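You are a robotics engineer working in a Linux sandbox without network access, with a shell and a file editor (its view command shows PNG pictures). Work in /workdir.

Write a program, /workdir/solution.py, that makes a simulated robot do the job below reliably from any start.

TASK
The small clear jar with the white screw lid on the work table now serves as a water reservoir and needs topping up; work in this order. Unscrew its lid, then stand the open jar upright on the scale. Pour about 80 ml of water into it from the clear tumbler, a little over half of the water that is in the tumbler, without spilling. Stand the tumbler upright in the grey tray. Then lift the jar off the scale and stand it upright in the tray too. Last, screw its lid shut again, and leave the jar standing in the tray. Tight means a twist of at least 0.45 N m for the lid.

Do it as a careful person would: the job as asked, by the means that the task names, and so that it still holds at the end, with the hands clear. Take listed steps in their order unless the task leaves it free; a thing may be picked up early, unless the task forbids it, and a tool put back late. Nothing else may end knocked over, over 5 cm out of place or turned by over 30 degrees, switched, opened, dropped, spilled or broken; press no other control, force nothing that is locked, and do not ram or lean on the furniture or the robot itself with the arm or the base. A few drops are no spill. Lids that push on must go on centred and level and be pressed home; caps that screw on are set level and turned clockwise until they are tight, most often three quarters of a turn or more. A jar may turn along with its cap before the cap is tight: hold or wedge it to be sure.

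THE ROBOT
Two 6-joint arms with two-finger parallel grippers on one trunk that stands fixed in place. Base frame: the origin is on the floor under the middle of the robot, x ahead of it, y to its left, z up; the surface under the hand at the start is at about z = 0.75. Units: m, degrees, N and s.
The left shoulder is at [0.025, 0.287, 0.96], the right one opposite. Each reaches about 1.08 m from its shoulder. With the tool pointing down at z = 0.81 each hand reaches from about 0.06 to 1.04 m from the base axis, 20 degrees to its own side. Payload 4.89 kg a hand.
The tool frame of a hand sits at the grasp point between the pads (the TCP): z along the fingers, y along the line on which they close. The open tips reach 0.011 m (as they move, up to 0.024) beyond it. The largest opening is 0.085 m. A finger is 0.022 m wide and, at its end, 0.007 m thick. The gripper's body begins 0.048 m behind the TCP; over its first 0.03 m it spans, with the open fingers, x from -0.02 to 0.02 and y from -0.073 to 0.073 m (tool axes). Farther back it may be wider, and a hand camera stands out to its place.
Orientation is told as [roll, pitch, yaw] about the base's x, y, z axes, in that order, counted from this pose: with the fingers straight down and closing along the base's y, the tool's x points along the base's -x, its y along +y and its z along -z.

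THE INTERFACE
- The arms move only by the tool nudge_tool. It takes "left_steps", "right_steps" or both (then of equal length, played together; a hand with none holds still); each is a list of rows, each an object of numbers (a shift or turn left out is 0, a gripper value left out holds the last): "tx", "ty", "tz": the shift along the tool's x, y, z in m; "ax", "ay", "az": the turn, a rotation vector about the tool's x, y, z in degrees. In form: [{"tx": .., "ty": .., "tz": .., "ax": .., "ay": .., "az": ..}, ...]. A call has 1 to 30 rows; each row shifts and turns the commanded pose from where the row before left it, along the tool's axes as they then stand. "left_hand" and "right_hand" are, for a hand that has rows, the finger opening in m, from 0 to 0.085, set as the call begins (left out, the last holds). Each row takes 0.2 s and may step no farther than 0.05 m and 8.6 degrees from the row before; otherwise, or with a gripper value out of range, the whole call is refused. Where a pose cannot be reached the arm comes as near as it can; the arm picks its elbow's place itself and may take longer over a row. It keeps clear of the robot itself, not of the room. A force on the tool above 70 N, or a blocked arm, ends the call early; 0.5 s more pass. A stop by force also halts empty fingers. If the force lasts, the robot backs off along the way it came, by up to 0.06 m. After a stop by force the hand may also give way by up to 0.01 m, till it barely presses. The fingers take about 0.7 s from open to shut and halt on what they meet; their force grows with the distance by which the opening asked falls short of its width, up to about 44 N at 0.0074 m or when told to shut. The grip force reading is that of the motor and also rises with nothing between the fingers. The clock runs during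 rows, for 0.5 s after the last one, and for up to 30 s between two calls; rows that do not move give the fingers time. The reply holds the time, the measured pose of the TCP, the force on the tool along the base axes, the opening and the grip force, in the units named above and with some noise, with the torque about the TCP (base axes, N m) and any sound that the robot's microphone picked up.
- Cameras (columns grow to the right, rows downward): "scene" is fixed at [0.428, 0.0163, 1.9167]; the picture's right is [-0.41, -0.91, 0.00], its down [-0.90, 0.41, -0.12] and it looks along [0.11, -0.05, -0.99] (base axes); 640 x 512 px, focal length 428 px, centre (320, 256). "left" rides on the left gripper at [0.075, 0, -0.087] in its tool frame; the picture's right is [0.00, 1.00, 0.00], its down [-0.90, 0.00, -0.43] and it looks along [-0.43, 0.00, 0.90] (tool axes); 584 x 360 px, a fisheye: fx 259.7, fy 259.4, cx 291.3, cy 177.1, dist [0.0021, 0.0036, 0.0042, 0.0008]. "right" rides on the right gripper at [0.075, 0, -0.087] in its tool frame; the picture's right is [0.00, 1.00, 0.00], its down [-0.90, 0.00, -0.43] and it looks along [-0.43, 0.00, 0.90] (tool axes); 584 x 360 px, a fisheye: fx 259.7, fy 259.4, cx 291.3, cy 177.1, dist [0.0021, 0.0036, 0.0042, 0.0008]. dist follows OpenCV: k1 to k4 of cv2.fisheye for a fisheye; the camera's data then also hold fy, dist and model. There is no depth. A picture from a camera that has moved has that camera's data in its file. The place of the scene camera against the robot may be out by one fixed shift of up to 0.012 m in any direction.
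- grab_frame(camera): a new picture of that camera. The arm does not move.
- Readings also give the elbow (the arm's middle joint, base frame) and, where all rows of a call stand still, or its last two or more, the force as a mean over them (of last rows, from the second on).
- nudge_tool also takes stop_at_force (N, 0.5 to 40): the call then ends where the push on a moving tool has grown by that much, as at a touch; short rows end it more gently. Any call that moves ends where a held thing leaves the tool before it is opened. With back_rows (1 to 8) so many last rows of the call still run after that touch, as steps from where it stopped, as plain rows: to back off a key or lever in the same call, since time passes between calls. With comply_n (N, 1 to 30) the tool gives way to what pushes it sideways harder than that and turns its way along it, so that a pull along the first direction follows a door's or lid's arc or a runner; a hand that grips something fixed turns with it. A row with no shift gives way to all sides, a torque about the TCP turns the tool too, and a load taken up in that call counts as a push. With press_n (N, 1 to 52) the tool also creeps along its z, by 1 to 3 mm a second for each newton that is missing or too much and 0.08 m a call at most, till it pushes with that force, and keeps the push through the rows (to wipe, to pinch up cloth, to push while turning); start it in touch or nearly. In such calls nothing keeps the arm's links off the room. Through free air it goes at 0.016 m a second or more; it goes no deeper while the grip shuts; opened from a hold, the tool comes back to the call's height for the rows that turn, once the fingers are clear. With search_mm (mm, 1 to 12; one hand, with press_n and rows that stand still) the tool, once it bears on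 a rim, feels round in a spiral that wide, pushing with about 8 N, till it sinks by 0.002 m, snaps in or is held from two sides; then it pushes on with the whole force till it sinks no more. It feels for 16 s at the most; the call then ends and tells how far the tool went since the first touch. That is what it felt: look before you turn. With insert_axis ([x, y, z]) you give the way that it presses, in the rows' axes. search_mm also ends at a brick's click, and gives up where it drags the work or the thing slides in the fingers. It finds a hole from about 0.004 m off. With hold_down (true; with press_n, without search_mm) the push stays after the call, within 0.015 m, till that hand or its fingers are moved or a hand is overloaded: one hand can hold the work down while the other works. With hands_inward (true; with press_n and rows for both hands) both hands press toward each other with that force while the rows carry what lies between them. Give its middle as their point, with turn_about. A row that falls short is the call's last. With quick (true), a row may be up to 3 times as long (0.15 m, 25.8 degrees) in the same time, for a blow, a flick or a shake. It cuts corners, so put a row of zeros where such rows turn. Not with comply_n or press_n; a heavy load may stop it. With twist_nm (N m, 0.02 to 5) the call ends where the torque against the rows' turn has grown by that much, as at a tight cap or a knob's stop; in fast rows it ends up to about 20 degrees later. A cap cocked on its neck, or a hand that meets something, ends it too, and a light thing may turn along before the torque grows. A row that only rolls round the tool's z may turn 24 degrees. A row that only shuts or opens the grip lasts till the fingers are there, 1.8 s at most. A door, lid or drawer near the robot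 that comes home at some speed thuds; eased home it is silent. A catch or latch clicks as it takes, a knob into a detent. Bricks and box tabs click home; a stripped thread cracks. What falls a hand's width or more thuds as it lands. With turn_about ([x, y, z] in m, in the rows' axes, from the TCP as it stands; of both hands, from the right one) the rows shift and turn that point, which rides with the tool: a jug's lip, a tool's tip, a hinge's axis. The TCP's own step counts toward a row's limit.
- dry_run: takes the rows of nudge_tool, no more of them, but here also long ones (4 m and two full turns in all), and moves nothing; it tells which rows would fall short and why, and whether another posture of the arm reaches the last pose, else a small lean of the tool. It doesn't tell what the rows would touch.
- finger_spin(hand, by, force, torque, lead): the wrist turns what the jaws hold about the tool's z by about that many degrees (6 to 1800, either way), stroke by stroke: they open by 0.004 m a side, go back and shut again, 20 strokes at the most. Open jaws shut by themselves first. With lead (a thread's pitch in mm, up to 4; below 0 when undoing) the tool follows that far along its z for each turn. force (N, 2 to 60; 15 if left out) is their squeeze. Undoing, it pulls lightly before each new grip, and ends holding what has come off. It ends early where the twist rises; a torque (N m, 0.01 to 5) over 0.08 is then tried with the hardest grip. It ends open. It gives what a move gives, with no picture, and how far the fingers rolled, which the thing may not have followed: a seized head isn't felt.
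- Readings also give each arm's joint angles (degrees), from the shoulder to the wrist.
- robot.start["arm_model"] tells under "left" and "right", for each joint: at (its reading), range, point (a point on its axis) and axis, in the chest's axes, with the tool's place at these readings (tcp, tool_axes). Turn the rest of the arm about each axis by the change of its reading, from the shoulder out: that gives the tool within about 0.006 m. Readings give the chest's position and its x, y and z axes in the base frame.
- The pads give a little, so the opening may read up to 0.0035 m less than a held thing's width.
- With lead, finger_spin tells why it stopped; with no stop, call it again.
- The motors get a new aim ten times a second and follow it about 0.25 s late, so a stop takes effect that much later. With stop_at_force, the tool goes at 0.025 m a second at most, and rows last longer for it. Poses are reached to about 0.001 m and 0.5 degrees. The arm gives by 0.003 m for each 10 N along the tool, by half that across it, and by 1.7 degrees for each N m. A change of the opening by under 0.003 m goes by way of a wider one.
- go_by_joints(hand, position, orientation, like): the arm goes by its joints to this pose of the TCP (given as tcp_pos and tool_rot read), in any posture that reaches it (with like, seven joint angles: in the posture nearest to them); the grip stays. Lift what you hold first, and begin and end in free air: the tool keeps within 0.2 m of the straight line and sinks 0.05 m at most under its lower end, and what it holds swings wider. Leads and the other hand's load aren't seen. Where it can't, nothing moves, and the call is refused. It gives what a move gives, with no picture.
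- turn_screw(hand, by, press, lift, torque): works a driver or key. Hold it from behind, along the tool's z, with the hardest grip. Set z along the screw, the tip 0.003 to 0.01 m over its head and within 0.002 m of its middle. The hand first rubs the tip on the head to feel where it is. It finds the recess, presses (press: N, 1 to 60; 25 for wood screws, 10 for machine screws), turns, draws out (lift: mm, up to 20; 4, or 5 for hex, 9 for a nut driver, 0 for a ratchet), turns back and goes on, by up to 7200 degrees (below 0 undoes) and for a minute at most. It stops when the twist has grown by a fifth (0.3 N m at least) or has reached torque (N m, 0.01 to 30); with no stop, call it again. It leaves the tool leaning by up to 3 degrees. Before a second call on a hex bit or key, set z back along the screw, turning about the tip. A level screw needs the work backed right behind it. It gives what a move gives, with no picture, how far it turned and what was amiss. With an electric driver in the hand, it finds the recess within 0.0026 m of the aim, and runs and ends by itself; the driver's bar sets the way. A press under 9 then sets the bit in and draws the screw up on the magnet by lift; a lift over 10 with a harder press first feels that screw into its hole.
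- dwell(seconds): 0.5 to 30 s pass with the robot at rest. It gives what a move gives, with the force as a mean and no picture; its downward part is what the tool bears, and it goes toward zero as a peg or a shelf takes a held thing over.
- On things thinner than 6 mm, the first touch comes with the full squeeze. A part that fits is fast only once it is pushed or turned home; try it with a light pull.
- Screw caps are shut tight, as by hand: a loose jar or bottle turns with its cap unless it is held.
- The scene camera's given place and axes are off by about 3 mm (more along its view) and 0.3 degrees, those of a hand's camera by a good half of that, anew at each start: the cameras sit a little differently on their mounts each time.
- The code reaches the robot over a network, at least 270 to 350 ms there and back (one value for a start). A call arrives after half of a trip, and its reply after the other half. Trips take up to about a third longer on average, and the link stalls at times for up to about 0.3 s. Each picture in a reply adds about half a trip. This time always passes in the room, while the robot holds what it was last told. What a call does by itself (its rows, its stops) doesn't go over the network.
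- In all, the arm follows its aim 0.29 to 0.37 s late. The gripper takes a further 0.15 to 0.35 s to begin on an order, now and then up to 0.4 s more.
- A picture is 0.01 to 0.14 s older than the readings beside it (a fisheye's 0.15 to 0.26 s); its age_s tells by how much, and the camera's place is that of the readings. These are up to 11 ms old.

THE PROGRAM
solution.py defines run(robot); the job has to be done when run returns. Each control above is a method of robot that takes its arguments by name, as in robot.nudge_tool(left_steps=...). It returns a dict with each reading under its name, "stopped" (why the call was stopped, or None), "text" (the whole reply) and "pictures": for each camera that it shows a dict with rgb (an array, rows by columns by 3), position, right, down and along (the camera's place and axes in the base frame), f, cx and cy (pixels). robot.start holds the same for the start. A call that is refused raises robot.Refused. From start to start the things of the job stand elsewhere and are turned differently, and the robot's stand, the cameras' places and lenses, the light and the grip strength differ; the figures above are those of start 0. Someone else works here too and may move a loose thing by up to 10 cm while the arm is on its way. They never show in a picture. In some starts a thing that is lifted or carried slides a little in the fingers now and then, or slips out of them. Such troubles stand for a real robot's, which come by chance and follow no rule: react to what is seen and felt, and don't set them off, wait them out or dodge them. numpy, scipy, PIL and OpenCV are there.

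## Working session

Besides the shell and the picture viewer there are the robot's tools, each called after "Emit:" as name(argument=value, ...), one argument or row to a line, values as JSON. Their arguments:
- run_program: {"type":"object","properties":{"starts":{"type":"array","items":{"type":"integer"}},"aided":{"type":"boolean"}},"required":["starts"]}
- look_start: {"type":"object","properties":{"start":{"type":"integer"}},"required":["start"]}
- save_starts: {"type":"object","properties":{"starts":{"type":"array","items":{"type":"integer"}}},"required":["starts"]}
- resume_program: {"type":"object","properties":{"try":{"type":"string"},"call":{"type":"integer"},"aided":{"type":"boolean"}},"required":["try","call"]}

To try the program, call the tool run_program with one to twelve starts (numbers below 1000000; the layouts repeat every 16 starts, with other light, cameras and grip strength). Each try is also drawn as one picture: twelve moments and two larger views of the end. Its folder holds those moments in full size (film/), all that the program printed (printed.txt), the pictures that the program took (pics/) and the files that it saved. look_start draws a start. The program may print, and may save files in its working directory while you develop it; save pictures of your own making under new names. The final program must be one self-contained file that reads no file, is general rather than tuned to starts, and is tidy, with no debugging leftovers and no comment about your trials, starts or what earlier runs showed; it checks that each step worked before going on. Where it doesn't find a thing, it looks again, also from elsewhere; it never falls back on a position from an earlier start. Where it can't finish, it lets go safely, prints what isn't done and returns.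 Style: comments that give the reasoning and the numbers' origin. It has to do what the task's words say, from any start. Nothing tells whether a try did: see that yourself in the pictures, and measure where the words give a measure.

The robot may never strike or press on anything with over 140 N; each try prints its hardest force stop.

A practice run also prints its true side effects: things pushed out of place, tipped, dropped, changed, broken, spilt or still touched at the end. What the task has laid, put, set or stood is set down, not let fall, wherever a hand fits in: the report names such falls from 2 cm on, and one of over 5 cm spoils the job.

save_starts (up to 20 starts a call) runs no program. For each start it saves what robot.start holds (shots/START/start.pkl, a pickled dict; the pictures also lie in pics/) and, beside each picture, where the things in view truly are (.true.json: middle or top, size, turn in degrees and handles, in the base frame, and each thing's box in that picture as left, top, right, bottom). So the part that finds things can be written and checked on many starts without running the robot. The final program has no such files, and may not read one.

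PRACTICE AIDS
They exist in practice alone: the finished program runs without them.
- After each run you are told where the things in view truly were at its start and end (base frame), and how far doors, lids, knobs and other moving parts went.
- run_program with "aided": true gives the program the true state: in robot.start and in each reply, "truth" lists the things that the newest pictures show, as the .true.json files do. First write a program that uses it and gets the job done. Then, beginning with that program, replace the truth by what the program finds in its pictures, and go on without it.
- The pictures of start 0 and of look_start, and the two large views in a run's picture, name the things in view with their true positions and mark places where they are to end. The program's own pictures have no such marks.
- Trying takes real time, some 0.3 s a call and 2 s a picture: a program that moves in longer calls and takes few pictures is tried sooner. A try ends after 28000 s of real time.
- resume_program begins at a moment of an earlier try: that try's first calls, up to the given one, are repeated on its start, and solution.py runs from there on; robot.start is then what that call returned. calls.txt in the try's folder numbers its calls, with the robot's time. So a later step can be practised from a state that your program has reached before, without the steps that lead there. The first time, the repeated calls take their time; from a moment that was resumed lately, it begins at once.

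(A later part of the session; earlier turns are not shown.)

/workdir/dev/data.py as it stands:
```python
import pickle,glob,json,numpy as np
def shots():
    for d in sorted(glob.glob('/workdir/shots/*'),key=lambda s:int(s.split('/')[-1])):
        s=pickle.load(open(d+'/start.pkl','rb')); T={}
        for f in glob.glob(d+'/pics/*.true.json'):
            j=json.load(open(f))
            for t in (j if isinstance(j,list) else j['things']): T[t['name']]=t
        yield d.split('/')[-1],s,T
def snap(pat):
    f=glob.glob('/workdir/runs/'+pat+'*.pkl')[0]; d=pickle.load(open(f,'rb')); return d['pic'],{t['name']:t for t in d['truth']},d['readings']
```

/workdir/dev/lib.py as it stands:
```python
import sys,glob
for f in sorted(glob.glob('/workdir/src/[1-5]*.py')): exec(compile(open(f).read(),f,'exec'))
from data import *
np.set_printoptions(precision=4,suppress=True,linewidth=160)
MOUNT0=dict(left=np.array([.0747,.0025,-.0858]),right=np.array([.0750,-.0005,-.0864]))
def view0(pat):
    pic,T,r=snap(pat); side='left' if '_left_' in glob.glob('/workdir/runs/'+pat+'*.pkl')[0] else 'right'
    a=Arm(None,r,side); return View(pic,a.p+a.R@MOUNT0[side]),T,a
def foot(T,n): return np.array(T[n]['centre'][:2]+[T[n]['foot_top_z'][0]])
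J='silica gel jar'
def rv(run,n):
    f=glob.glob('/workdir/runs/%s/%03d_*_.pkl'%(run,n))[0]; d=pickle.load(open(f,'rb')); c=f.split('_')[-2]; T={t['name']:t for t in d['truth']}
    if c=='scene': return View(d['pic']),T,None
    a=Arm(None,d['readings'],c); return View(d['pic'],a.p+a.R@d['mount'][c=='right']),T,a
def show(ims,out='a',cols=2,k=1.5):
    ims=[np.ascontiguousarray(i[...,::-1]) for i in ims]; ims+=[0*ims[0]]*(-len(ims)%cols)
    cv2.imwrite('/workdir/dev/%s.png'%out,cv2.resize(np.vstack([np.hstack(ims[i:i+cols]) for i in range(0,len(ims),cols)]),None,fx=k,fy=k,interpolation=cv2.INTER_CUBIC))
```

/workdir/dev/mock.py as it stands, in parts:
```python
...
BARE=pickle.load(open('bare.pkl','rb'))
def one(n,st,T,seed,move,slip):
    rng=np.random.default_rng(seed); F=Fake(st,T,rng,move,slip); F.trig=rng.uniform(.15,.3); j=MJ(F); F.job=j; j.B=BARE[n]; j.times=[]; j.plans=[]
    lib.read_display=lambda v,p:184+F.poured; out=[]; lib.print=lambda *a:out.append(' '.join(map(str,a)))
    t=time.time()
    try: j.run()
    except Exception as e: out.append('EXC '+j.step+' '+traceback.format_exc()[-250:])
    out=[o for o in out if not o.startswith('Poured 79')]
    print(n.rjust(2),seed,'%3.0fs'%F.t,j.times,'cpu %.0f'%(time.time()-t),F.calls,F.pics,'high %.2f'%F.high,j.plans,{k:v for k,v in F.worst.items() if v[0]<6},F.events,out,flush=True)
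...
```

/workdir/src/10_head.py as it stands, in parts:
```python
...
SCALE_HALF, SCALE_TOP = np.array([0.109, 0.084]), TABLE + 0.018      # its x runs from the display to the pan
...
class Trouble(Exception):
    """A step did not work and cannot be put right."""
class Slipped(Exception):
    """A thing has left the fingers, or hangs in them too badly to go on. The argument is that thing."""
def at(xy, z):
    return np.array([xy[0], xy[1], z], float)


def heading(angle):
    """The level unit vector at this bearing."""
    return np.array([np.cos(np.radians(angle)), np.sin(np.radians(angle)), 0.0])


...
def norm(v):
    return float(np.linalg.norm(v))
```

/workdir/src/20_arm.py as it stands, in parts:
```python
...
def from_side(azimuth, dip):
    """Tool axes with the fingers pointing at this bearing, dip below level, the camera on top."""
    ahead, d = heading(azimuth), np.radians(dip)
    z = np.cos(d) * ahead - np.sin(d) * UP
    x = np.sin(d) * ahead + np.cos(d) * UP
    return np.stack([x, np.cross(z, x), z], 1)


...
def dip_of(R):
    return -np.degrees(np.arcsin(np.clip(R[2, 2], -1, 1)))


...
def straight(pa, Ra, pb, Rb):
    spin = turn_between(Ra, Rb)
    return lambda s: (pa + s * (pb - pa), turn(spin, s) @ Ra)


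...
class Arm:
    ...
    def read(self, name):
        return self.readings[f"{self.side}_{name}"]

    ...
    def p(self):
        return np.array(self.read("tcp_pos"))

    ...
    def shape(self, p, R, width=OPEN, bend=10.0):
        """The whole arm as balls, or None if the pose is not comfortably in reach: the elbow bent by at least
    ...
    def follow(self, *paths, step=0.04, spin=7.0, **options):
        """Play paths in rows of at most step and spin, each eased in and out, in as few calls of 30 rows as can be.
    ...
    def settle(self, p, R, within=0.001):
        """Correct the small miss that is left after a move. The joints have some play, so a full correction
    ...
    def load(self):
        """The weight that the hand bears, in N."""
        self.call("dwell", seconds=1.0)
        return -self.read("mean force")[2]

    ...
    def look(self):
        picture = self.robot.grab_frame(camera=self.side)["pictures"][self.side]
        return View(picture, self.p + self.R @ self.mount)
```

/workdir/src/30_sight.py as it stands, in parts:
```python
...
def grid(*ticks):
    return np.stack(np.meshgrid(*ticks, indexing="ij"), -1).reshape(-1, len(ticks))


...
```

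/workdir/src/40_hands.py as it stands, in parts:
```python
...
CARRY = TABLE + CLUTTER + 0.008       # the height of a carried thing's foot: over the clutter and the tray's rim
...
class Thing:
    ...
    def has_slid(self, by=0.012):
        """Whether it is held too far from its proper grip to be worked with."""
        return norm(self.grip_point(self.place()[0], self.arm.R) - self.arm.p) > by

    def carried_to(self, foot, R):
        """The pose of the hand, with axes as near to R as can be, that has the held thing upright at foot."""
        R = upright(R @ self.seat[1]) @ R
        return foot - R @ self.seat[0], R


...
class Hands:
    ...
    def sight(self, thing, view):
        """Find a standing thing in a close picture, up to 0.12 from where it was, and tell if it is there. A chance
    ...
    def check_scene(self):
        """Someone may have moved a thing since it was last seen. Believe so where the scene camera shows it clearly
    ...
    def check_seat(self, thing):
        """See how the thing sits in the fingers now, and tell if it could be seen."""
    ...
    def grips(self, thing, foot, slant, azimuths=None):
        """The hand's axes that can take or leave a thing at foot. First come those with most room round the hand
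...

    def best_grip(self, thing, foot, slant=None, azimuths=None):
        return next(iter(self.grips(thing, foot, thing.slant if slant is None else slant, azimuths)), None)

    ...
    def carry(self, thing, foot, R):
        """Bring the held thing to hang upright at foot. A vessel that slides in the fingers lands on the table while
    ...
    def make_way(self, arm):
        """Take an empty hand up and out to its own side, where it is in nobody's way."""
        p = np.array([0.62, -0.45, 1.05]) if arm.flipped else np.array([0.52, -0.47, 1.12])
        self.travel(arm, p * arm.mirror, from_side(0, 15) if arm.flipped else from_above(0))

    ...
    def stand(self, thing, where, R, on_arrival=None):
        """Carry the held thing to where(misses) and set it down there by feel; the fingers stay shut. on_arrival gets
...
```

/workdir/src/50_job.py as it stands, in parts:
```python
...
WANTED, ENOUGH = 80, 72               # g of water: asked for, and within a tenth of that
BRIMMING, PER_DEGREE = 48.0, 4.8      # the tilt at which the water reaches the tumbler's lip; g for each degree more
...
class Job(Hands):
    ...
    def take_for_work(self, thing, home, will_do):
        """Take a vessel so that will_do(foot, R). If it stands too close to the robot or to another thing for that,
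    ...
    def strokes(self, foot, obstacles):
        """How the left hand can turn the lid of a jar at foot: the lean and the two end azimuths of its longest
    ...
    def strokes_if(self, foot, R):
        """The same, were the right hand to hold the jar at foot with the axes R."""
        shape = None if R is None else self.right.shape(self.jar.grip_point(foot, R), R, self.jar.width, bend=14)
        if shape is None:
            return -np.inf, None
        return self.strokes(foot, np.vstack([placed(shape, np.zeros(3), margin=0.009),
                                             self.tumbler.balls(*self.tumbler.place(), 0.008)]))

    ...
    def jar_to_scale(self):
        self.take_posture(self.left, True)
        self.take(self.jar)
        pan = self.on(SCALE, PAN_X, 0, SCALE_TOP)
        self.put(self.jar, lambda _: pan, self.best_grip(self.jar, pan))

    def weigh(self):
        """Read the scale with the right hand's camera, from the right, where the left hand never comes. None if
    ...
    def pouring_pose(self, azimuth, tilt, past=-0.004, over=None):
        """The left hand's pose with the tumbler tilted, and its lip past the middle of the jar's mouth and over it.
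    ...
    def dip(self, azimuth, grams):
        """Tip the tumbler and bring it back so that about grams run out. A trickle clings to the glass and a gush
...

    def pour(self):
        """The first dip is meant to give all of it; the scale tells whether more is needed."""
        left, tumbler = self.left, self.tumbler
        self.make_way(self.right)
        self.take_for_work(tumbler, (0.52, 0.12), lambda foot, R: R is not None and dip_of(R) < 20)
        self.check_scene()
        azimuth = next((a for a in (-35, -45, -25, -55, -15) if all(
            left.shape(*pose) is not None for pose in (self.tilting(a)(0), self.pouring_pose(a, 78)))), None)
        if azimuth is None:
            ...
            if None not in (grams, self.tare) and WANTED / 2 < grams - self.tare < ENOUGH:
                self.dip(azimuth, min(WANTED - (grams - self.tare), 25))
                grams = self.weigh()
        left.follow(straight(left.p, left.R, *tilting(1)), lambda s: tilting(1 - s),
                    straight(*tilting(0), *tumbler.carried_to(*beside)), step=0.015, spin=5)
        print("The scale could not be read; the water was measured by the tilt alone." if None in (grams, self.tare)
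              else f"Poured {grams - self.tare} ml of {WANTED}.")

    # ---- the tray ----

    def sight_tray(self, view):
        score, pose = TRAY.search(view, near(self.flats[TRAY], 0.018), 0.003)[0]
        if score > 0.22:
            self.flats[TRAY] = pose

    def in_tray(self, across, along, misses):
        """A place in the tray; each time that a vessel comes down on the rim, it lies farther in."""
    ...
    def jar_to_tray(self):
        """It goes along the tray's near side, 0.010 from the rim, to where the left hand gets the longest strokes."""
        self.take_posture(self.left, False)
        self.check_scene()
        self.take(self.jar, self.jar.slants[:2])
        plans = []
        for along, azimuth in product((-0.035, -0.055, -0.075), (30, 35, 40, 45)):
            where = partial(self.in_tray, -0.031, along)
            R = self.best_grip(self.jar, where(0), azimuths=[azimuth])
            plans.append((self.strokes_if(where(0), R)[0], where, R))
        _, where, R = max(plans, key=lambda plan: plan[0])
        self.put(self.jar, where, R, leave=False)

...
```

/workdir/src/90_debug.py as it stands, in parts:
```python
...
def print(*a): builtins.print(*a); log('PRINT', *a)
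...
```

```bash
cd /workdir/dev && cat > gen.py <<'P'
from mock import *
import mock
S=list(shots())[:16]
CL=[((.688,-.407),.09,.03),((.66,-.52),.06,.04),((.64,-.182),.02,.02),((.66,-.13),.02,.02),((.688,-.175),.02,.02),((.7,.26),.05,.025),((.71,.06),.109,.084),((.835,-.14),.04,.06)]
def free(p,m): return all(norm(np.maximum(np.abs(np.array(p)-c)-[a,b],0))>m for c,a,b in CL)
def layout(seed):
    r=np.random.default_rng(seed); o=r.choice([-.05,0,.05],2)
    while 1:
        j=r.uniform([.35,-.47],[.68,.08]); t=r.uniform([.34,-.05],[.62,.32])
        if norm(j-t)>.115 and free(j,.048) and free(t,.05) and j[0]+o[0]>.35 and t[0]+o[0]>.345 and (j-t)[1]<0.02: break
    y=np.r_[r.uniform([.93,.07],[.96,.24]),r.uniform(-12,12)]
    T={J:dict(centre=list(j+o)),'tumbler':dict(centre=list(t+o)),'print tray':dict(top=list(y[:2]+o),yaw=y[2]-90),'kitchen scale pan':dict(top=list(o+[.728,.06]))}
    g=grid(np.arange(.38,.63,.02),np.arange(-.26,.35,.02))
    B=np.array([p for p in g if free(p-o,.062) and norm(p-o-j)>.115 and norm(p-o-t)>.11 and p[0]-o[0]>.375 and p[1]-o[1]<.31])
    return T,B,(o,j+o,t+o,np.r_[y[:2]+o,y[2]])
if __name__=='__main__':
    for seed in (range(int(sys.argv[2]),int(sys.argv[3])) if sys.argv[2]!='l' else map(int,sys.argv[3:])):
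        T,B,d=layout(seed); mock.BARE[str(seed)]=B
        print(seed,*[np.round(v,2).tolist() for v in d],end=' :: ')
        one(str(seed),S[seed%16][1],T,seed,['jar','tumbler'] if 'move' in sys.argv[1] else [],2 if 'slip' in sys.argv[1] else 0)
P
python - <<'P'
import pickle,numpy as np
from data import *
B=pickle.load(open('bare.pkl','rb'))
for n,st,T in shots():
    o=np.array(T['kitchen scale pan']['top'][:2])-[.728,.06]
    if int(n)<16: print(n,len(B[n]),np.round(B[n].min(0)-o,2),np.round(B[n].max(0)-o,2),end=' | ')
P
export OMP_NUM_THREADS=1; (timeout 560 python gen.py plain 0 26 > g0.txt 2>&1 &) ; timeout 560 python gen.py plain 26 52 > g1.txt 2>&1; sleep 5; echo; cat g0.txt g1.txt | wc -l; cat g0.txt g1.txt | grep -v "'Done.'\]$" | cut -c1-400
```

```text
0 231 [ 0.38 -0.26] [0.62 0.26] | 1 177 [ 0.4  -0.31] [0.62 0.27] | 2 167 [ 0.38 -0.21] [0.62 0.27] | 3 199 [ 0.38 -0.26] [0.62 0.28] | 4 141 [ 0.38 -0.21] [0.62 0.27] | 5 175 [ 0.38 -0.26] [0.62 0.28] | 6 199 [ 0.38 -0.26] [0.6  0.28] | 7 242 [ 0.38 -0.31] [0.62 0.27] | 8 195 [ 0.38 -0.31] [0.62 0.27] | 9 149 [ 0.43 -0.26] [0.63 0.28] | 10 168 [ 0.39 -0.21] [0.57 0.27] | 11 219 [ 0.38 -0.26] [0.62 0.28] | 12 209 [ 0.4  -0.26] [0.62 0.28] | 13 132 [ 0.39 -0.21] [0.57 0.27] | 14 214 [ 0.38 -0.31] [0.62 0.27] | 15 176 [ 0.39 -0.26] [0.57 0.26] | 
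52
4 [0.05, 0.05] [0.57, 0.12] [0.41, 0.22] [0.99, 0.26, -7.81] ::  4 4 237s [8, 77, 32, 66, 27] cpu 8 62 22 high 0.04 ['j1', (0, -115, 60), 't16', 'j1'] {} [] ['Stopped: there is no room to set the jar down. Not done: stand the jar in the tray, screw the lid shut, leave the jar in the tray.']
5 [0.05, 0.05] [0.53, -0.2] [0.4, 0.02] [1.01, 0.23, -6.37] ::  5 5 257s [8, 87, 39, 67, 27] cpu 10 66 22 high 0.04 ['j7', (0, -85, 60), 't16', 'j1'] {'arms': (5, 'open_jar')} [] ['Stopped: there is no room to set the jar down. Not done: stand the jar in the tray, screw the lid shut, leave the jar in the tray.']
9 [0.0, 0.05] [0.44, -0.09] [0.56, 0.26] [0.96, 0.27, 10.04] ::  9 9 241s [8, 86, 38, 55, 27] cpu 9 66 22 high 0.04 ['j7', (0, -70, 60), 't16', 'j1'] {'arms': (5, 'open_jar')} [] ['Stopped: there is no room to set the jar down. Not done: stand the jar in the tray, screw the lid shut, leave the jar in the tray.']
10 [0.05, 0.05] [0.47, 0.04] [0.43, 0.19] [0.98, 0.24, 8.2] :: 10 10 238s [8, 76, 36, 65, 26] cpu 8 62 22 high 0.04 ['j1', (0, -115, 60), 't16', 'j1'] {} [] ['Stopped: there is no room to set the jar down. Not done: stand the jar in the tray, screw the lid shut, leave the jar in the tray.']
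13 [0.05, 0.05] [0.54, 0.03] [0.5, 0.19] [0.98, 0.26, -0.05] :: 13 13 231s [8, 76, 33, 61, 26] cpu 7 62 22 high 0.04 ['j1', (0, -115, 60), 't16', 'j1'] {} [] ['Stopped: there is no room to set the jar down. Not done: stand the jar in the tray, screw the lid shut, leave the jar in the tray.']
22 [0.05, 0.0] [0.47, -0.42] [0.57, 0.12] [1.01, 0.21, 8.09] :: 22 22 266s [8, 112, 35, 57, 27] cpu 10 72 23 high 0.04 ['j7', (0, -70, 60), 't16', 'j1'] {} [] ['Stopped: there is no room to set the jar down. Not done: stand the jar in the tray, screw the lid shut, leave the jar in the tray.']
45 [0.05, 0.0] [0.62, -0.12] [0.63, 0.22] [1.0, 0.23, -0.75] :: 45 45 224s [8, 75, 33, 53, 27] cpu 8 62 22 high 0.04 ['j1', (0, -115, 60), 't16', 'j1'] {} [] ['Stopped: there is no room to set the jar down. Not done: stand the jar in the tray, screw the lid shut, leave the jar in the tray.']
```

```bash
cd /workdir && python - <<'P'
def sub(f,a,b,n=1):
    s=open(f).read(); assert s.count(a)==n,(f,a,s.count(a)); open(f,'w').write(s.replace(a,b))
sub('src/50_job.py','R, self.jar.width, bend=14)','R, self.jar.width)')
sub('src/50_job.py','''        """It goes along the tray's near side, 0.010 from the rim, to where the left hand gets the longest strokes."""
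''','''        """It goes along the tray's near side, 0.010 from the rim, to where the left hand gets the longest strokes.
        Only if the right arm reaches none of these places does it go closely into the corner."""
''')
sub('src/50_job.py','''        for along, azimuth in product((-0.035, -0.055, -0.075), (30, 35, 40, 45)):
            where = partial(self.in_tray, -0.031, along)
            R = self.best_grip(self.jar, where(0), azimuths=[azimuth])
            plans.append((self.strokes_if(where(0), R)[0], where, R))
''','''        for across, along, penalty in ((-0.031, -0.035, 0), (-0.031, -0.055, 0), (-0.031, -0.075, 0),
                                       (-0.037, -0.082, 360)):
            where = partial(self.in_tray, across, along)
            for R in self.grips(self.jar, where(0), self.jar.slant, (30, 33, 36, 40, 45)):
                plans.append((self.strokes_if(where(0), R)[0] - penalty, where, R))
''')
sub('src/50_job.py','''        _, where, R = max(plans, key=lambda plan: plan[0])
''','''        _, where, R = max(plans, key=lambda plan: plan[0], default=(0, None, None))
''')
sub('src/40_hands.py','''    def best_grip(self, thing, foot, slant=None, azimuths=None):
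        return next(iter(self.grips(thing, foot, thing.slant if slant is None else slant, azimuths)), None)''',
'''    def best_grip(self, thing, foot, slant=None):
        return next(iter(self.grips(thing, foot, thing.slant if slant is None else slant)), None)''')
s=open('src/50_job.py').read()
a=s.index('    def pour(self):'); b=s.index('    # ---- the tray ----')
s=s[:a]+'''    def fill(self, azimuth, grams):
        """Dip the tumbler, which is ready over the jar, till the scale shows enough more than its first reading.
        The first dip is meant to give all of it. Tells if the tumbler stayed put in the fingers: it is tapered, so
        sliding down by 6 mm would part them by 0.5 mm."""
        for _ in range(3):
            if self.left.width > self.grip_width + 0.0005:
                return False
            if self.brimming == BRIMMING:
                self.tare = grams
                self.dip(azimuth, WANTED)
            # With less than half of it in the jar the water has gone astray, and more would only follow it.
            elif None not in (grams, self.tare) and WANTED / 2 < grams - self.tare < ENOUGH:
                self.dip(azimuth, min(WANTED - (grams - self.tare), 25))
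            else:
                break
            grams = self.weigh()
        print("The scale could not be read; the water was measured by the tilt alone." if None in (grams, self.tare)
              else f"Poured {grams - self.tare} ml of {WANTED}.")
        return True

    def pour(self):
        left, tumbler = self.left, self.tumbler
        self.make_way(self.right)
        self.take_for_work(tumbler, (0.52, 0.12), lambda foot, R: R is not None and dip_of(R) < 20)
        self.check_scene()
        azimuth = next((a for a in (-35, -45, -25, -55, -15) if all(
            left.shape(*pose) is not None for pose in (self.tilting(a)(0), self.pouring_pose(a, 78)))), None)
        if azimuth is None:
            raise Trouble("the left hand cannot pour into the jar where it stands")
        beside = at(self.jar.foot - 0.14 * heading(azimuth - 50), CARRY), from_side(azimuth, tumbler.slant)
        self.carry(tumbler, *beside)
        grams = self.weigh()
        if not self.sight(self.jar, self.right.look()) or self.jar.foot[2] != SCALE_TOP:
            self.jar_to_scale()
            grams = self.weigh()
        if self.check_seat(tumbler) and not tumbler.has_slid():
            tilting, width = self.tilting(azimuth), left.width
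            try:
                left.follow(straight(left.p, left.R, *tilting(0)), tilting, step=0.015, spin=5)
                left.settle(*tilting(1), 0.0015)
                if self.fill(azimuth, grams, width):
                    return
            finally:
                left.follow(straight(left.p, left.R, *tilting(1)), lambda s: tilting(1 - s),
                            straight(*tilting(0), *tumbler.carried_to(*beside)), step=0.015, spin=5)
        # It has slid, and is put back to be taken anew: here it might come down on the edge of the scale.
        self.make_way(self.right)
        self.stand(tumbler, lambda _: tumbler.foot, self.best_grip(tumbler, tumbler.foot))
        raise Slipped(tumbler)

'''+s[b:]
s=s.replace("def fill(self, azimuth, grams):","def fill(self, azimuth, grams, width):").replace("self.left.width > self.grip_width + 0.0005","self.left.width > width + 0.0005")
s=s.replace('''        """Dip the tumbler, which is ready over the jar, till the scale shows enough more than its first reading.
        The first dip is meant to give all of it. Tells if the tumbler stayed put in the fingers: it is tapered, so
        sliding down by 6 mm would part them by 0.5 mm."""''','''        """Dip the tumbler, which is ready over the jar, till the scale has gained enough; it now shows grams. The
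        first dip is meant to give all of it. Tells if the tumbler stayed put in the fingers, which had this width:
        it is tapered, so sliding down by 6 mm parts them by 0.5 mm."""''')
open('src/50_job.py','w').write(s)
P
cd dev; export OMP_NUM_THREADS=1; (timeout 560 python gen.py plain l 4 5 9 10 13 22 45 $(seq 52 70) > g0.txt 2>&1 &) ; timeout 560 python gen.py plain 71 100 > g1.txt 2>&1; sleep 5; echo; cat g0.txt g1.txt | wc -l; cat g0.txt g1.txt | grep -v "'Done.'\]$" | cut -c1-400; head -7 g0.txt | cut -c1-250
```

```text
55
22 [0.05, 0.0] [0.47, -0.42] [0.57, 0.12] [1.01, 0.21, 8.09] :: 22 22 266s [8, 112, 35, 57, 27] cpu 11 72 23 high 0.04 ['j7', (0, -70, 60), 't16', 'j1'] {} [] ['Stopped: there is no room to set the jar down. Not done: stand the jar in the tray, screw the lid shut, leave the jar in the tray.']
93 [0.05, 0.05] [0.58, -0.17] [0.51, 0.25] [0.98, 0.29, -1.43] :: 93 93 235s [8, 76, 37, 60, 27] cpu 9 62 22 high 0.04 ['j1', (0, -115, 60), 't16', 'j1'] {} [] ['Stopped: there is no room to set the jar down. Not done: stand the jar in the tray, screw the lid shut, leave the jar in the tray.']
4 [0.05, 0.05] [0.57, 0.12] [0.41, 0.22] [0.99, 0.26, -7.81] ::  4 4 333s [8, 77, 32, 66, 27, 44, 69, 11] cpu 16 91 32 high 0.04 ['j1', (0, -115, 60), 't16', 'j1', (15, -90, 30), 'l15'] {} [] ['Done.']
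5 [0.05, 0.05] [0.53, -0.2] [0.4, 0.02] [1.01, 0.23, -6.37] ::  5 5 360s [8, 87, 39, 67, 27, 44, 76, 11] cpu 14 98 32 high 0.04 ['j7', (0, -85, 60), 't16', 'j1', (15, -65, 20), 'l15'] {'arms': (5, 'open_jar')} [] ['Done.']
9 [0.0, 0.05] [0.44, -0.09] [0.56, 0.26] [0.96, 0.27, 10.04] ::  9 9 339s [8, 86, 38, 55, 27, 45, 70, 11] cpu 16 95 32 high 0.04 ['j7', (0, -70, 60), 't16', 'j1', (15, -95, 30), 'l15'] {'arms': (5, 'open_jar')} [] ['Done.']
10 [0.05, 0.05] [0.47, 0.04] [0.43, 0.19] [0.98, 0.24, 8.2] :: 10 10 333s [8, 76, 36, 65, 26, 44, 68, 10] cpu 14 91 32 high 0.04 ['j1', (0, -115, 60), 't16', 'j1', (15, -70, 30), 'l15'] {} [] ['Done.']
13 [0.05, 0.05] [0.54, 0.03] [0.5, 0.19] [0.98, 0.26, -0.05] :: 13 13 330s [8, 76, 33, 61, 26, 43, 72, 11] cpu 14 91 32 high 0.04 ['j1', (0, -115, 60), 't16', 'j1', (15, -85, 30), 'l15'] {} [] ['Done.']
22 [0.05, 0.0] [0.47, -0.42] [0.57, 0.12] [1.01, 0.21, 8.09] :: 22 22 266s [8, 112, 35, 57, 27] cpu 11 72 23 high 0.04 ['j7', (0, -70, 60), 't16', 'j1'] {} [] ['Stopped: there is no room to set the jar down. Not done: stand the jar in the tray, screw
45 [0.05, 0.0] [0.62, -0.12] [0.63, 0.22] [1.0, 0.23, -0.75] :: 45 45 321s [8, 75, 33, 53, 27, 45, 69, 10] cpu 13 91 32 high 0.04 ['j1', (0, -115, 60), 't16', 'j1', (15, -70, 30), 'l15'] {} [] ['Done.']
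```

```bash
cd /workdir/dev; export OMP_NUM_THREADS=1; (timeout 570 python gen.py move 100 124 > g0.txt 2>&1 &) ; timeout 570 python gen.py slip 124 148 > g1.txt 2>&1; sleep 5; echo; cat g0.txt g1.txt | wc -l; cat g0.txt g1.txt | grep -v "'Done.'\]$" | cut -c1-600; echo; cat g0.txt g1.txt | grep -o "high [0-9.]*" | sort | uniq -c; cat g0.txt g1.txt | grep -o "{[^}]*}" | sort | uniq -c
```

```text
48
100 [0.05, 0.05] [0.6, -0.26] [0.4, 0.36] [1.0, 0.25, 9.85] :: 100 100 282s [8, 78, 38, 104, 26] cpu 13 76 28 high 0.04 ['j1', 'j1', (0, -115, 60), 't45', 't45', 't16', 'j1'] {} ['moved jar [ 0.58 -0.19]', 'moved tumbler [0.44 0.35]'] ['Stopped: there is no room to set the jar down. Not done: stand the jar in the tray, screw the lid shut, leave the jar in the tray.']
128 [0.05, 0.0] [0.56, -0.23] [0.5, -0.02] [1.0, 0.23, 8.23] :: 128 128 280s [8, 77, 79, 62, 27] cpu 11 80 28 high 0.04 ['j1', (0, -115, 60), 'j1', 'j1', 't16', 'j1'] {} ['slip jar@jar_to_scale', 'slip jar@jar_to_scale'] ['The jar slipped; taking it again.', 'The jar slipped; taking it again.', 'Stopped: there is no room to set the jar down. Not done: stand the jar in the tray, screw the lid shut, leave the jar in the tray.']
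136 [0.05, -0.05] [0.42, -0.46] [0.49, 0.21] [1.0, 0.18, -6.87] :: 136 136 377s [8, 122, 35, 59, 53, 46] cpu 22 108 38 high 0.04 ['j50', 'j1', (0, -115, 60), 't16', 't16', 'j1', (15, -70, 30), 'l15', (15, -70, 30)] {} ['slip tumbler@tumbler_to_tray', 'slip lid@shut_jar'] ['The tumbler slipped; taking it again.', 'The lid slipped; taking it again.', 'Stopped: the fingers did not find the lid on the jar. Not done: screw the lid shut, leave the jar in the tray.']

     48 high 0.04
      4 {'arms': (5, 'open_jar')}
     44 {}
```

Emit:
save_starts(
  starts=[20000,20001,20002,20003,20004,20005,20006,20007,20008,20009,20010,20011,20012,20013,20014,20015,31016,31017,31018,31019],
)

```text
shots/20000: start.pkl, pics/000_scene.true.json, pics/000_right.true.json, pics/000_left.true.json
shots/20001: start.pkl, pics/000_scene.true.json, pics/000_right.true.json, pics/000_left.true.json
shots/20002: start.pkl, pics/000_scene.true.json, pics/000_right.true.json, pics/000_left.true.json
shots/20003: start.pkl, pics/000_scene.true.json, pics/000_right.true.json, pics/000_left.true.json
shots/20004: start.pkl, pics/000_scene.true.json, pics/000_right.true.json, pics/000_left.true.json
shots/20005: start.pkl, pics/000_scene.true.json, pics/000_right.true.json, pics/000_left.true.json
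shots/20006: start.pkl, pics/000_scene.true.json, pics/000_right.true.json, pics/000_left.true.json
shots/20007: start.pkl, pics/000_scene.true.json, pics/000_right.true.json, pics/000_left.true.json
shots/20008: start.pkl, pics/000_scene.true.json, pics/000_right.true.json, pics/000_left.true.json
shots/20009: start.pkl, pics/000_scene.true.json, pics/000_right.true.json, pics/000_left.true.json
shots/20010: start.pkl, pics/000_scene.true.json, pics/000_right.true.json, pics/000_left.true.json
shots/20011: start.pkl, pics/000_scene.true.json, pics/000_right.true.json, pics/000_left.true.json
shots/20012: start.pkl, pics/000_scene.true.json, pics/000_right.true.json, pics/000_left.true.json
shots/20013: start.pkl, pics/000_scene.true.json, pics/000_right.true.json, pics/000_left.true.json
shots/20014: start.pkl, pics/000_scene.true.json, pics/000_right.true.json, pics/000_left.true.json
shots/20015: start.pkl, pics/000_scene.true.json, pics/000_right.true.json, pics/000_left.true.json
shots/31016: start.pkl, pics/000_scene.true.json, pics/000_right.true.json, pics/000_left.true.json
shots/31017: start.pkl, pics/000_scene.true.json, pics/000_right.true.json, pics/000_left.true.json
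shots/31018: start.pkl, pics/000_scene.true.json, pics/000_right.true.json, pics/000_left.true.json
shots/31019: start.pkl, pics/000_scene.true.json, pics/000_right.true.json, pics/000_left.true.json
```

Emit:
save_starts(
  starts=[31020,31021,31022,31023,31024,31025,31026,31027,31028,31029,31030,31031,42032,42033,42034,42035,42036,42037,42038,42039],
)

```text
shots/31020: start.pkl, pics/000_scene.true.json, pics/000_right.true.json, pics/000_left.true.json
shots/31021: start.pkl, pics/000_scene.true.json, pics/000_right.true.json, pics/000_left.true.json
shots/31022: start.pkl, pics/000_scene.true.json, pics/000_right.true.json, pics/000_left.true.json
shots/31023: start.pkl, pics/000_scene.true.json, pics/000_right.true.json, pics/000_left.true.json
shots/31024: start.pkl, pics/000_scene.true.json, pics/000_right.true.json, pics/000_left.true.json
shots/31025: start.pkl, pics/000_scene.true.json, pics/000_right.true.json, pics/000_left.true.json
shots/31026: start.pkl, pics/000_scene.true.json, pics/000_right.true.json, pics/000_left.true.json
shots/31027: start.pkl, pics/000_scene.true.json, pics/000_right.true.json, pics/000_left.true.json
shots/31028: start.pkl, pics/000_scene.true.json, pics/000_right.true.json, pics/000_left.true.json
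shots/31029: start.pkl, pics/000_scene.true.json, pics/000_right.true.json, pics/000_left.true.json
shots/31030: start.pkl, pics/000_scene.true.json, pics/000_right.true.json, pics/000_left.true.json
shots/31031: start.pkl, pics/000_scene.true.json, pics/000_right.true.json, pics/000_left.true.json
shots/42032: start.pkl, pics/000_scene.true.json, pics/000_right.true.json, pics/000_left.true.json
shots/42033: start.pkl, pics/000_scene.true.json, pics/000_right.true.json, pics/000_left.true.json
shots/42034: start.pkl, pics/000_scene.true.json, pics/000_right.true.json, pics/000_left.true.json
shots/42035: start.pkl, pics/000_scene.true.json, pics/000_right.true.json, pics/000_left.true.json
shots/42036: start.pkl, pics/000_scene.true.json, pics/000_right.true.json, pics/000_left.true.json
shots/42037: start.pkl, pics/000_scene.true.json, pics/000_right.true.json, pics/000_left.true.json
shots/42038: start.pkl, pics/000_scene.true.json, pics/000_right.true.json, pics/000_left.true.json
shots/42039: start.pkl, pics/000_scene.true.json, pics/000_right.true.json, pics/000_left.true.json
```

Emit:
save_starts(
  starts=[42040,42041,42042,42043,42044,42045,42046,42047,53048,53049,53050,53051,53052,53053,53054,53055,53056,53057,53058,53059],
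)

```text
shots/42040: start.pkl, pics/000_scene.true.json, pics/000_right.true.json, pics/000_left.true.json
shots/42041: start.pkl, pics/000_scene.true.json, pics/000_right.true.json, pics/000_left.true.json
shots/42042: start.pkl, pics/000_scene.true.json, pics/000_right.true.json, pics/000_left.true.json
shots/42043: start.pkl, pics/000_scene.true.json, pics/000_right.true.json, pics/000_left.true.json
shots/42044: start.pkl, pics/000_scene.true.json, pics/000_right.true.json, pics/000_left.true.json
shots/42045: start.pkl, pics/000_scene.true.json, pics/000_right.true.json, pics/000_left.true.json
shots/42046: start.pkl, pics/000_scene.true.json, pics/000_right.true.json, pics/000_left.true.json
shots/42047: start.pkl, pics/000_scene.true.json, pics/000_right.true.json, pics/000_left.true.json
shots/53048: start.pkl, pics/000_scene.true.json, pics/000_right.true.json, pics/000_left.true.json
shots/53049: start.pkl, pics/000_scene.true.json, pics/000_right.true.json, pics/000_left.true.json
shots/53050: start.pkl, pics/000_scene.true.json, pics/000_right.true.json, pics/000_left.true.json
shots/53051: start.pkl, pics/000_scene.true.json, pics/000_right.true.json, pics/000_left.true.json
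shots/53052: start.pkl, pics/000_scene.true.json, pics/000_right.true.json, pics/000_left.true.json
shots/53053: start.pkl, pics/000_scene.true.json, pics/000_right.true.json, pics/000_left.true.json
shots/53054: start.pkl, pics/000_scene.true.json, pics/000_right.true.json, pics/000_left.true.json
shots/53055: start.pkl, pics/000_scene.true.json, pics/000_right.true.json, pics/000_left.true.json
shots/53056: start.pkl, pics/000_scene.true.json, pics/000_right.true.json, pics/000_left.true.json
shots/53057: start.pkl, pics/000_scene.true.json, pics/000_right.true.json, pics/000_left.true.json
shots/53058: start.pkl, pics/000_scene.true.json, pics/000_right.true.json, pics/000_left.true.json
shots/53059: start.pkl, pics/000_scene.true.json, pics/000_right.true.json, pics/000_left.true.json
```

```bash
cd /workdir; ls; ls dev src; wc -l src/*; cat dev/build.sh; cat dev/lib.py; cat dev/data.py
```

```text
dev
pics
runs
shots
solution.py
src
start0
dev:
a.png
aided1.py
b.png
bare.pkl
build.sh
c.sh
c1.py
c2.py
c3.py
c4.py
c5.py
clr.py
clr2.py
d1.py
d2.py
d3.py
d4.py
d5.py
data.py
disp.pkl
e1.py
e2.py
e3.py
e4.py
e5.py
e6.py
e7.py
e8.py
e_jar.txt
e_scale.txt
e_tray.txt
e_tum.txt
f1.py
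f2.py
f3.py
flow.py
g0.txt
g1.txt
gen.py
grid.py
h1.py
h2.py
kin.py
lib.py
m0.png
m1.png
m2.png
m3.png
mk.sh
mock.py
mont.py
mv.py
o0.txt
o1.txt
ov.py
pm.py
pour1.py
pour2.py
pour_common.py
pr.sh
prof.py
pv.py
px.sh
px_head.py
rect.py
screw1.py
seat.py
study.py
study2.py
study3.py
summ.py
t1.py
t2.py
t3.py
t4.py
vs.py
x1.py
x2.py
x3.py
x_lib.py

src:
10_head.py
20_arm.py
30_sight.py
35_models.py
40_hands.py
50_job.py
90_debug.py
   68 src/10_head.py
  263 src/20_arm.py
  205 src/30_sight.py
  102 src/35_models.py
  398 src/40_hands.py
  412 src/50_job.py
   79 src/90_debug.py
 1527 total
#!/bin/bash
# build.sh [final] | build.sh RUN CALL STEP [STOPSTEP]
cd /workdir; cat src/[1-5]*.py > solution.py
[ "$1" = final ] && exit
cat src/90_debug.py >> solution.py
if [ -n "$2" ]; then python - "$@" >> solution.py <<'P'
import sys,glob,json
d=json.load(open(glob.glob('/workdir/runs/%s*/state_%03d.json'%(sys.argv[1],int(sys.argv[2])))[0]))
print('RESUME = (%r, %r)'%(sys.argv[3],d))
if len(sys.argv)>4: print('DBG["stop"] = %r'%sys.argv[4])
P
fi
python -c "import solution"; rm -f log.txt
import sys,glob
for f in sorted(glob.glob('/workdir/src/[1-5]*.py')): exec(compile(open(f).read(),f,'exec'))
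from data import *
np.set_printoptions(precision=4,suppress=True,linewidth=160)
MOUNT0=dict(left=np.array([.0747,.0025,-.0858]),right=np.array([.0750,-.0005,-.0864]))
def view0(pat):
    pic,T,r=snap(pat); side='left' if '_left_' in glob.glob('/workdir/runs/'+pat+'*.pkl')[0] else 'right'
    a=Arm(None,r,side); return View(pic,a.p+a.R@MOUNT0[side]),T,a
def foot(T,n): return np.array(T[n]['centre'][:2]+[T[n]['foot_top_z'][0]])
J='silica gel jar'
def rv(run,n):
    f=glob.glob('/workdir/runs/%s/%03d_*_.pkl'%(run,n))[0]; d=pickle.load(open(f,'rb')); c=f.split('_')[-2]; T={t['name']:t for t in d['truth']}
    if c=='scene': return View(d['pic']),T,None
    a=Arm(None,d['readings'],c); return View(d['pic'],a.p+a.R@d['mount'][c=='right']),T,a
def show(ims,out='a',cols=2,k=1.5):
    ims=[np.ascontiguousarray(i[...,::-1]) for i in ims]; ims+=[0*ims[0]]*(-len(ims)%cols)
    cv2.imwrite('/workdir/dev/%s.png'%out,cv2.resize(np.vstack([np.hstack(ims[i:i+cols]) for i in range(0,len(ims),cols)]),None,fx=k,fy=k,interpolation=cv2.INTER_CUBIC))
import pickle,glob,json,numpy as np
def shots():
    for d in sorted(glob.glob('/workdir/shots/*'),key=lambda s:int(s.split('/')[-1])):
        s=pickle.load(open(d+'/start.pkl','rb')); T={}
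        for f in glob.glob(d+'/pics/*.true.json'):
            j=json.load(open(f))
            for t in (j if isinstance(j,list) else j['things']): T[t['name']]=t
        yield d.split('/')[-1],s,T
def snap(pat):
    f=glob.glob('/workdir/runs/'+pat+'*.pkl')[0]; d=pickle.load(open(f,'rb')); return d['pic'],{t['name']:t for t in d['truth']},d['readings']
```

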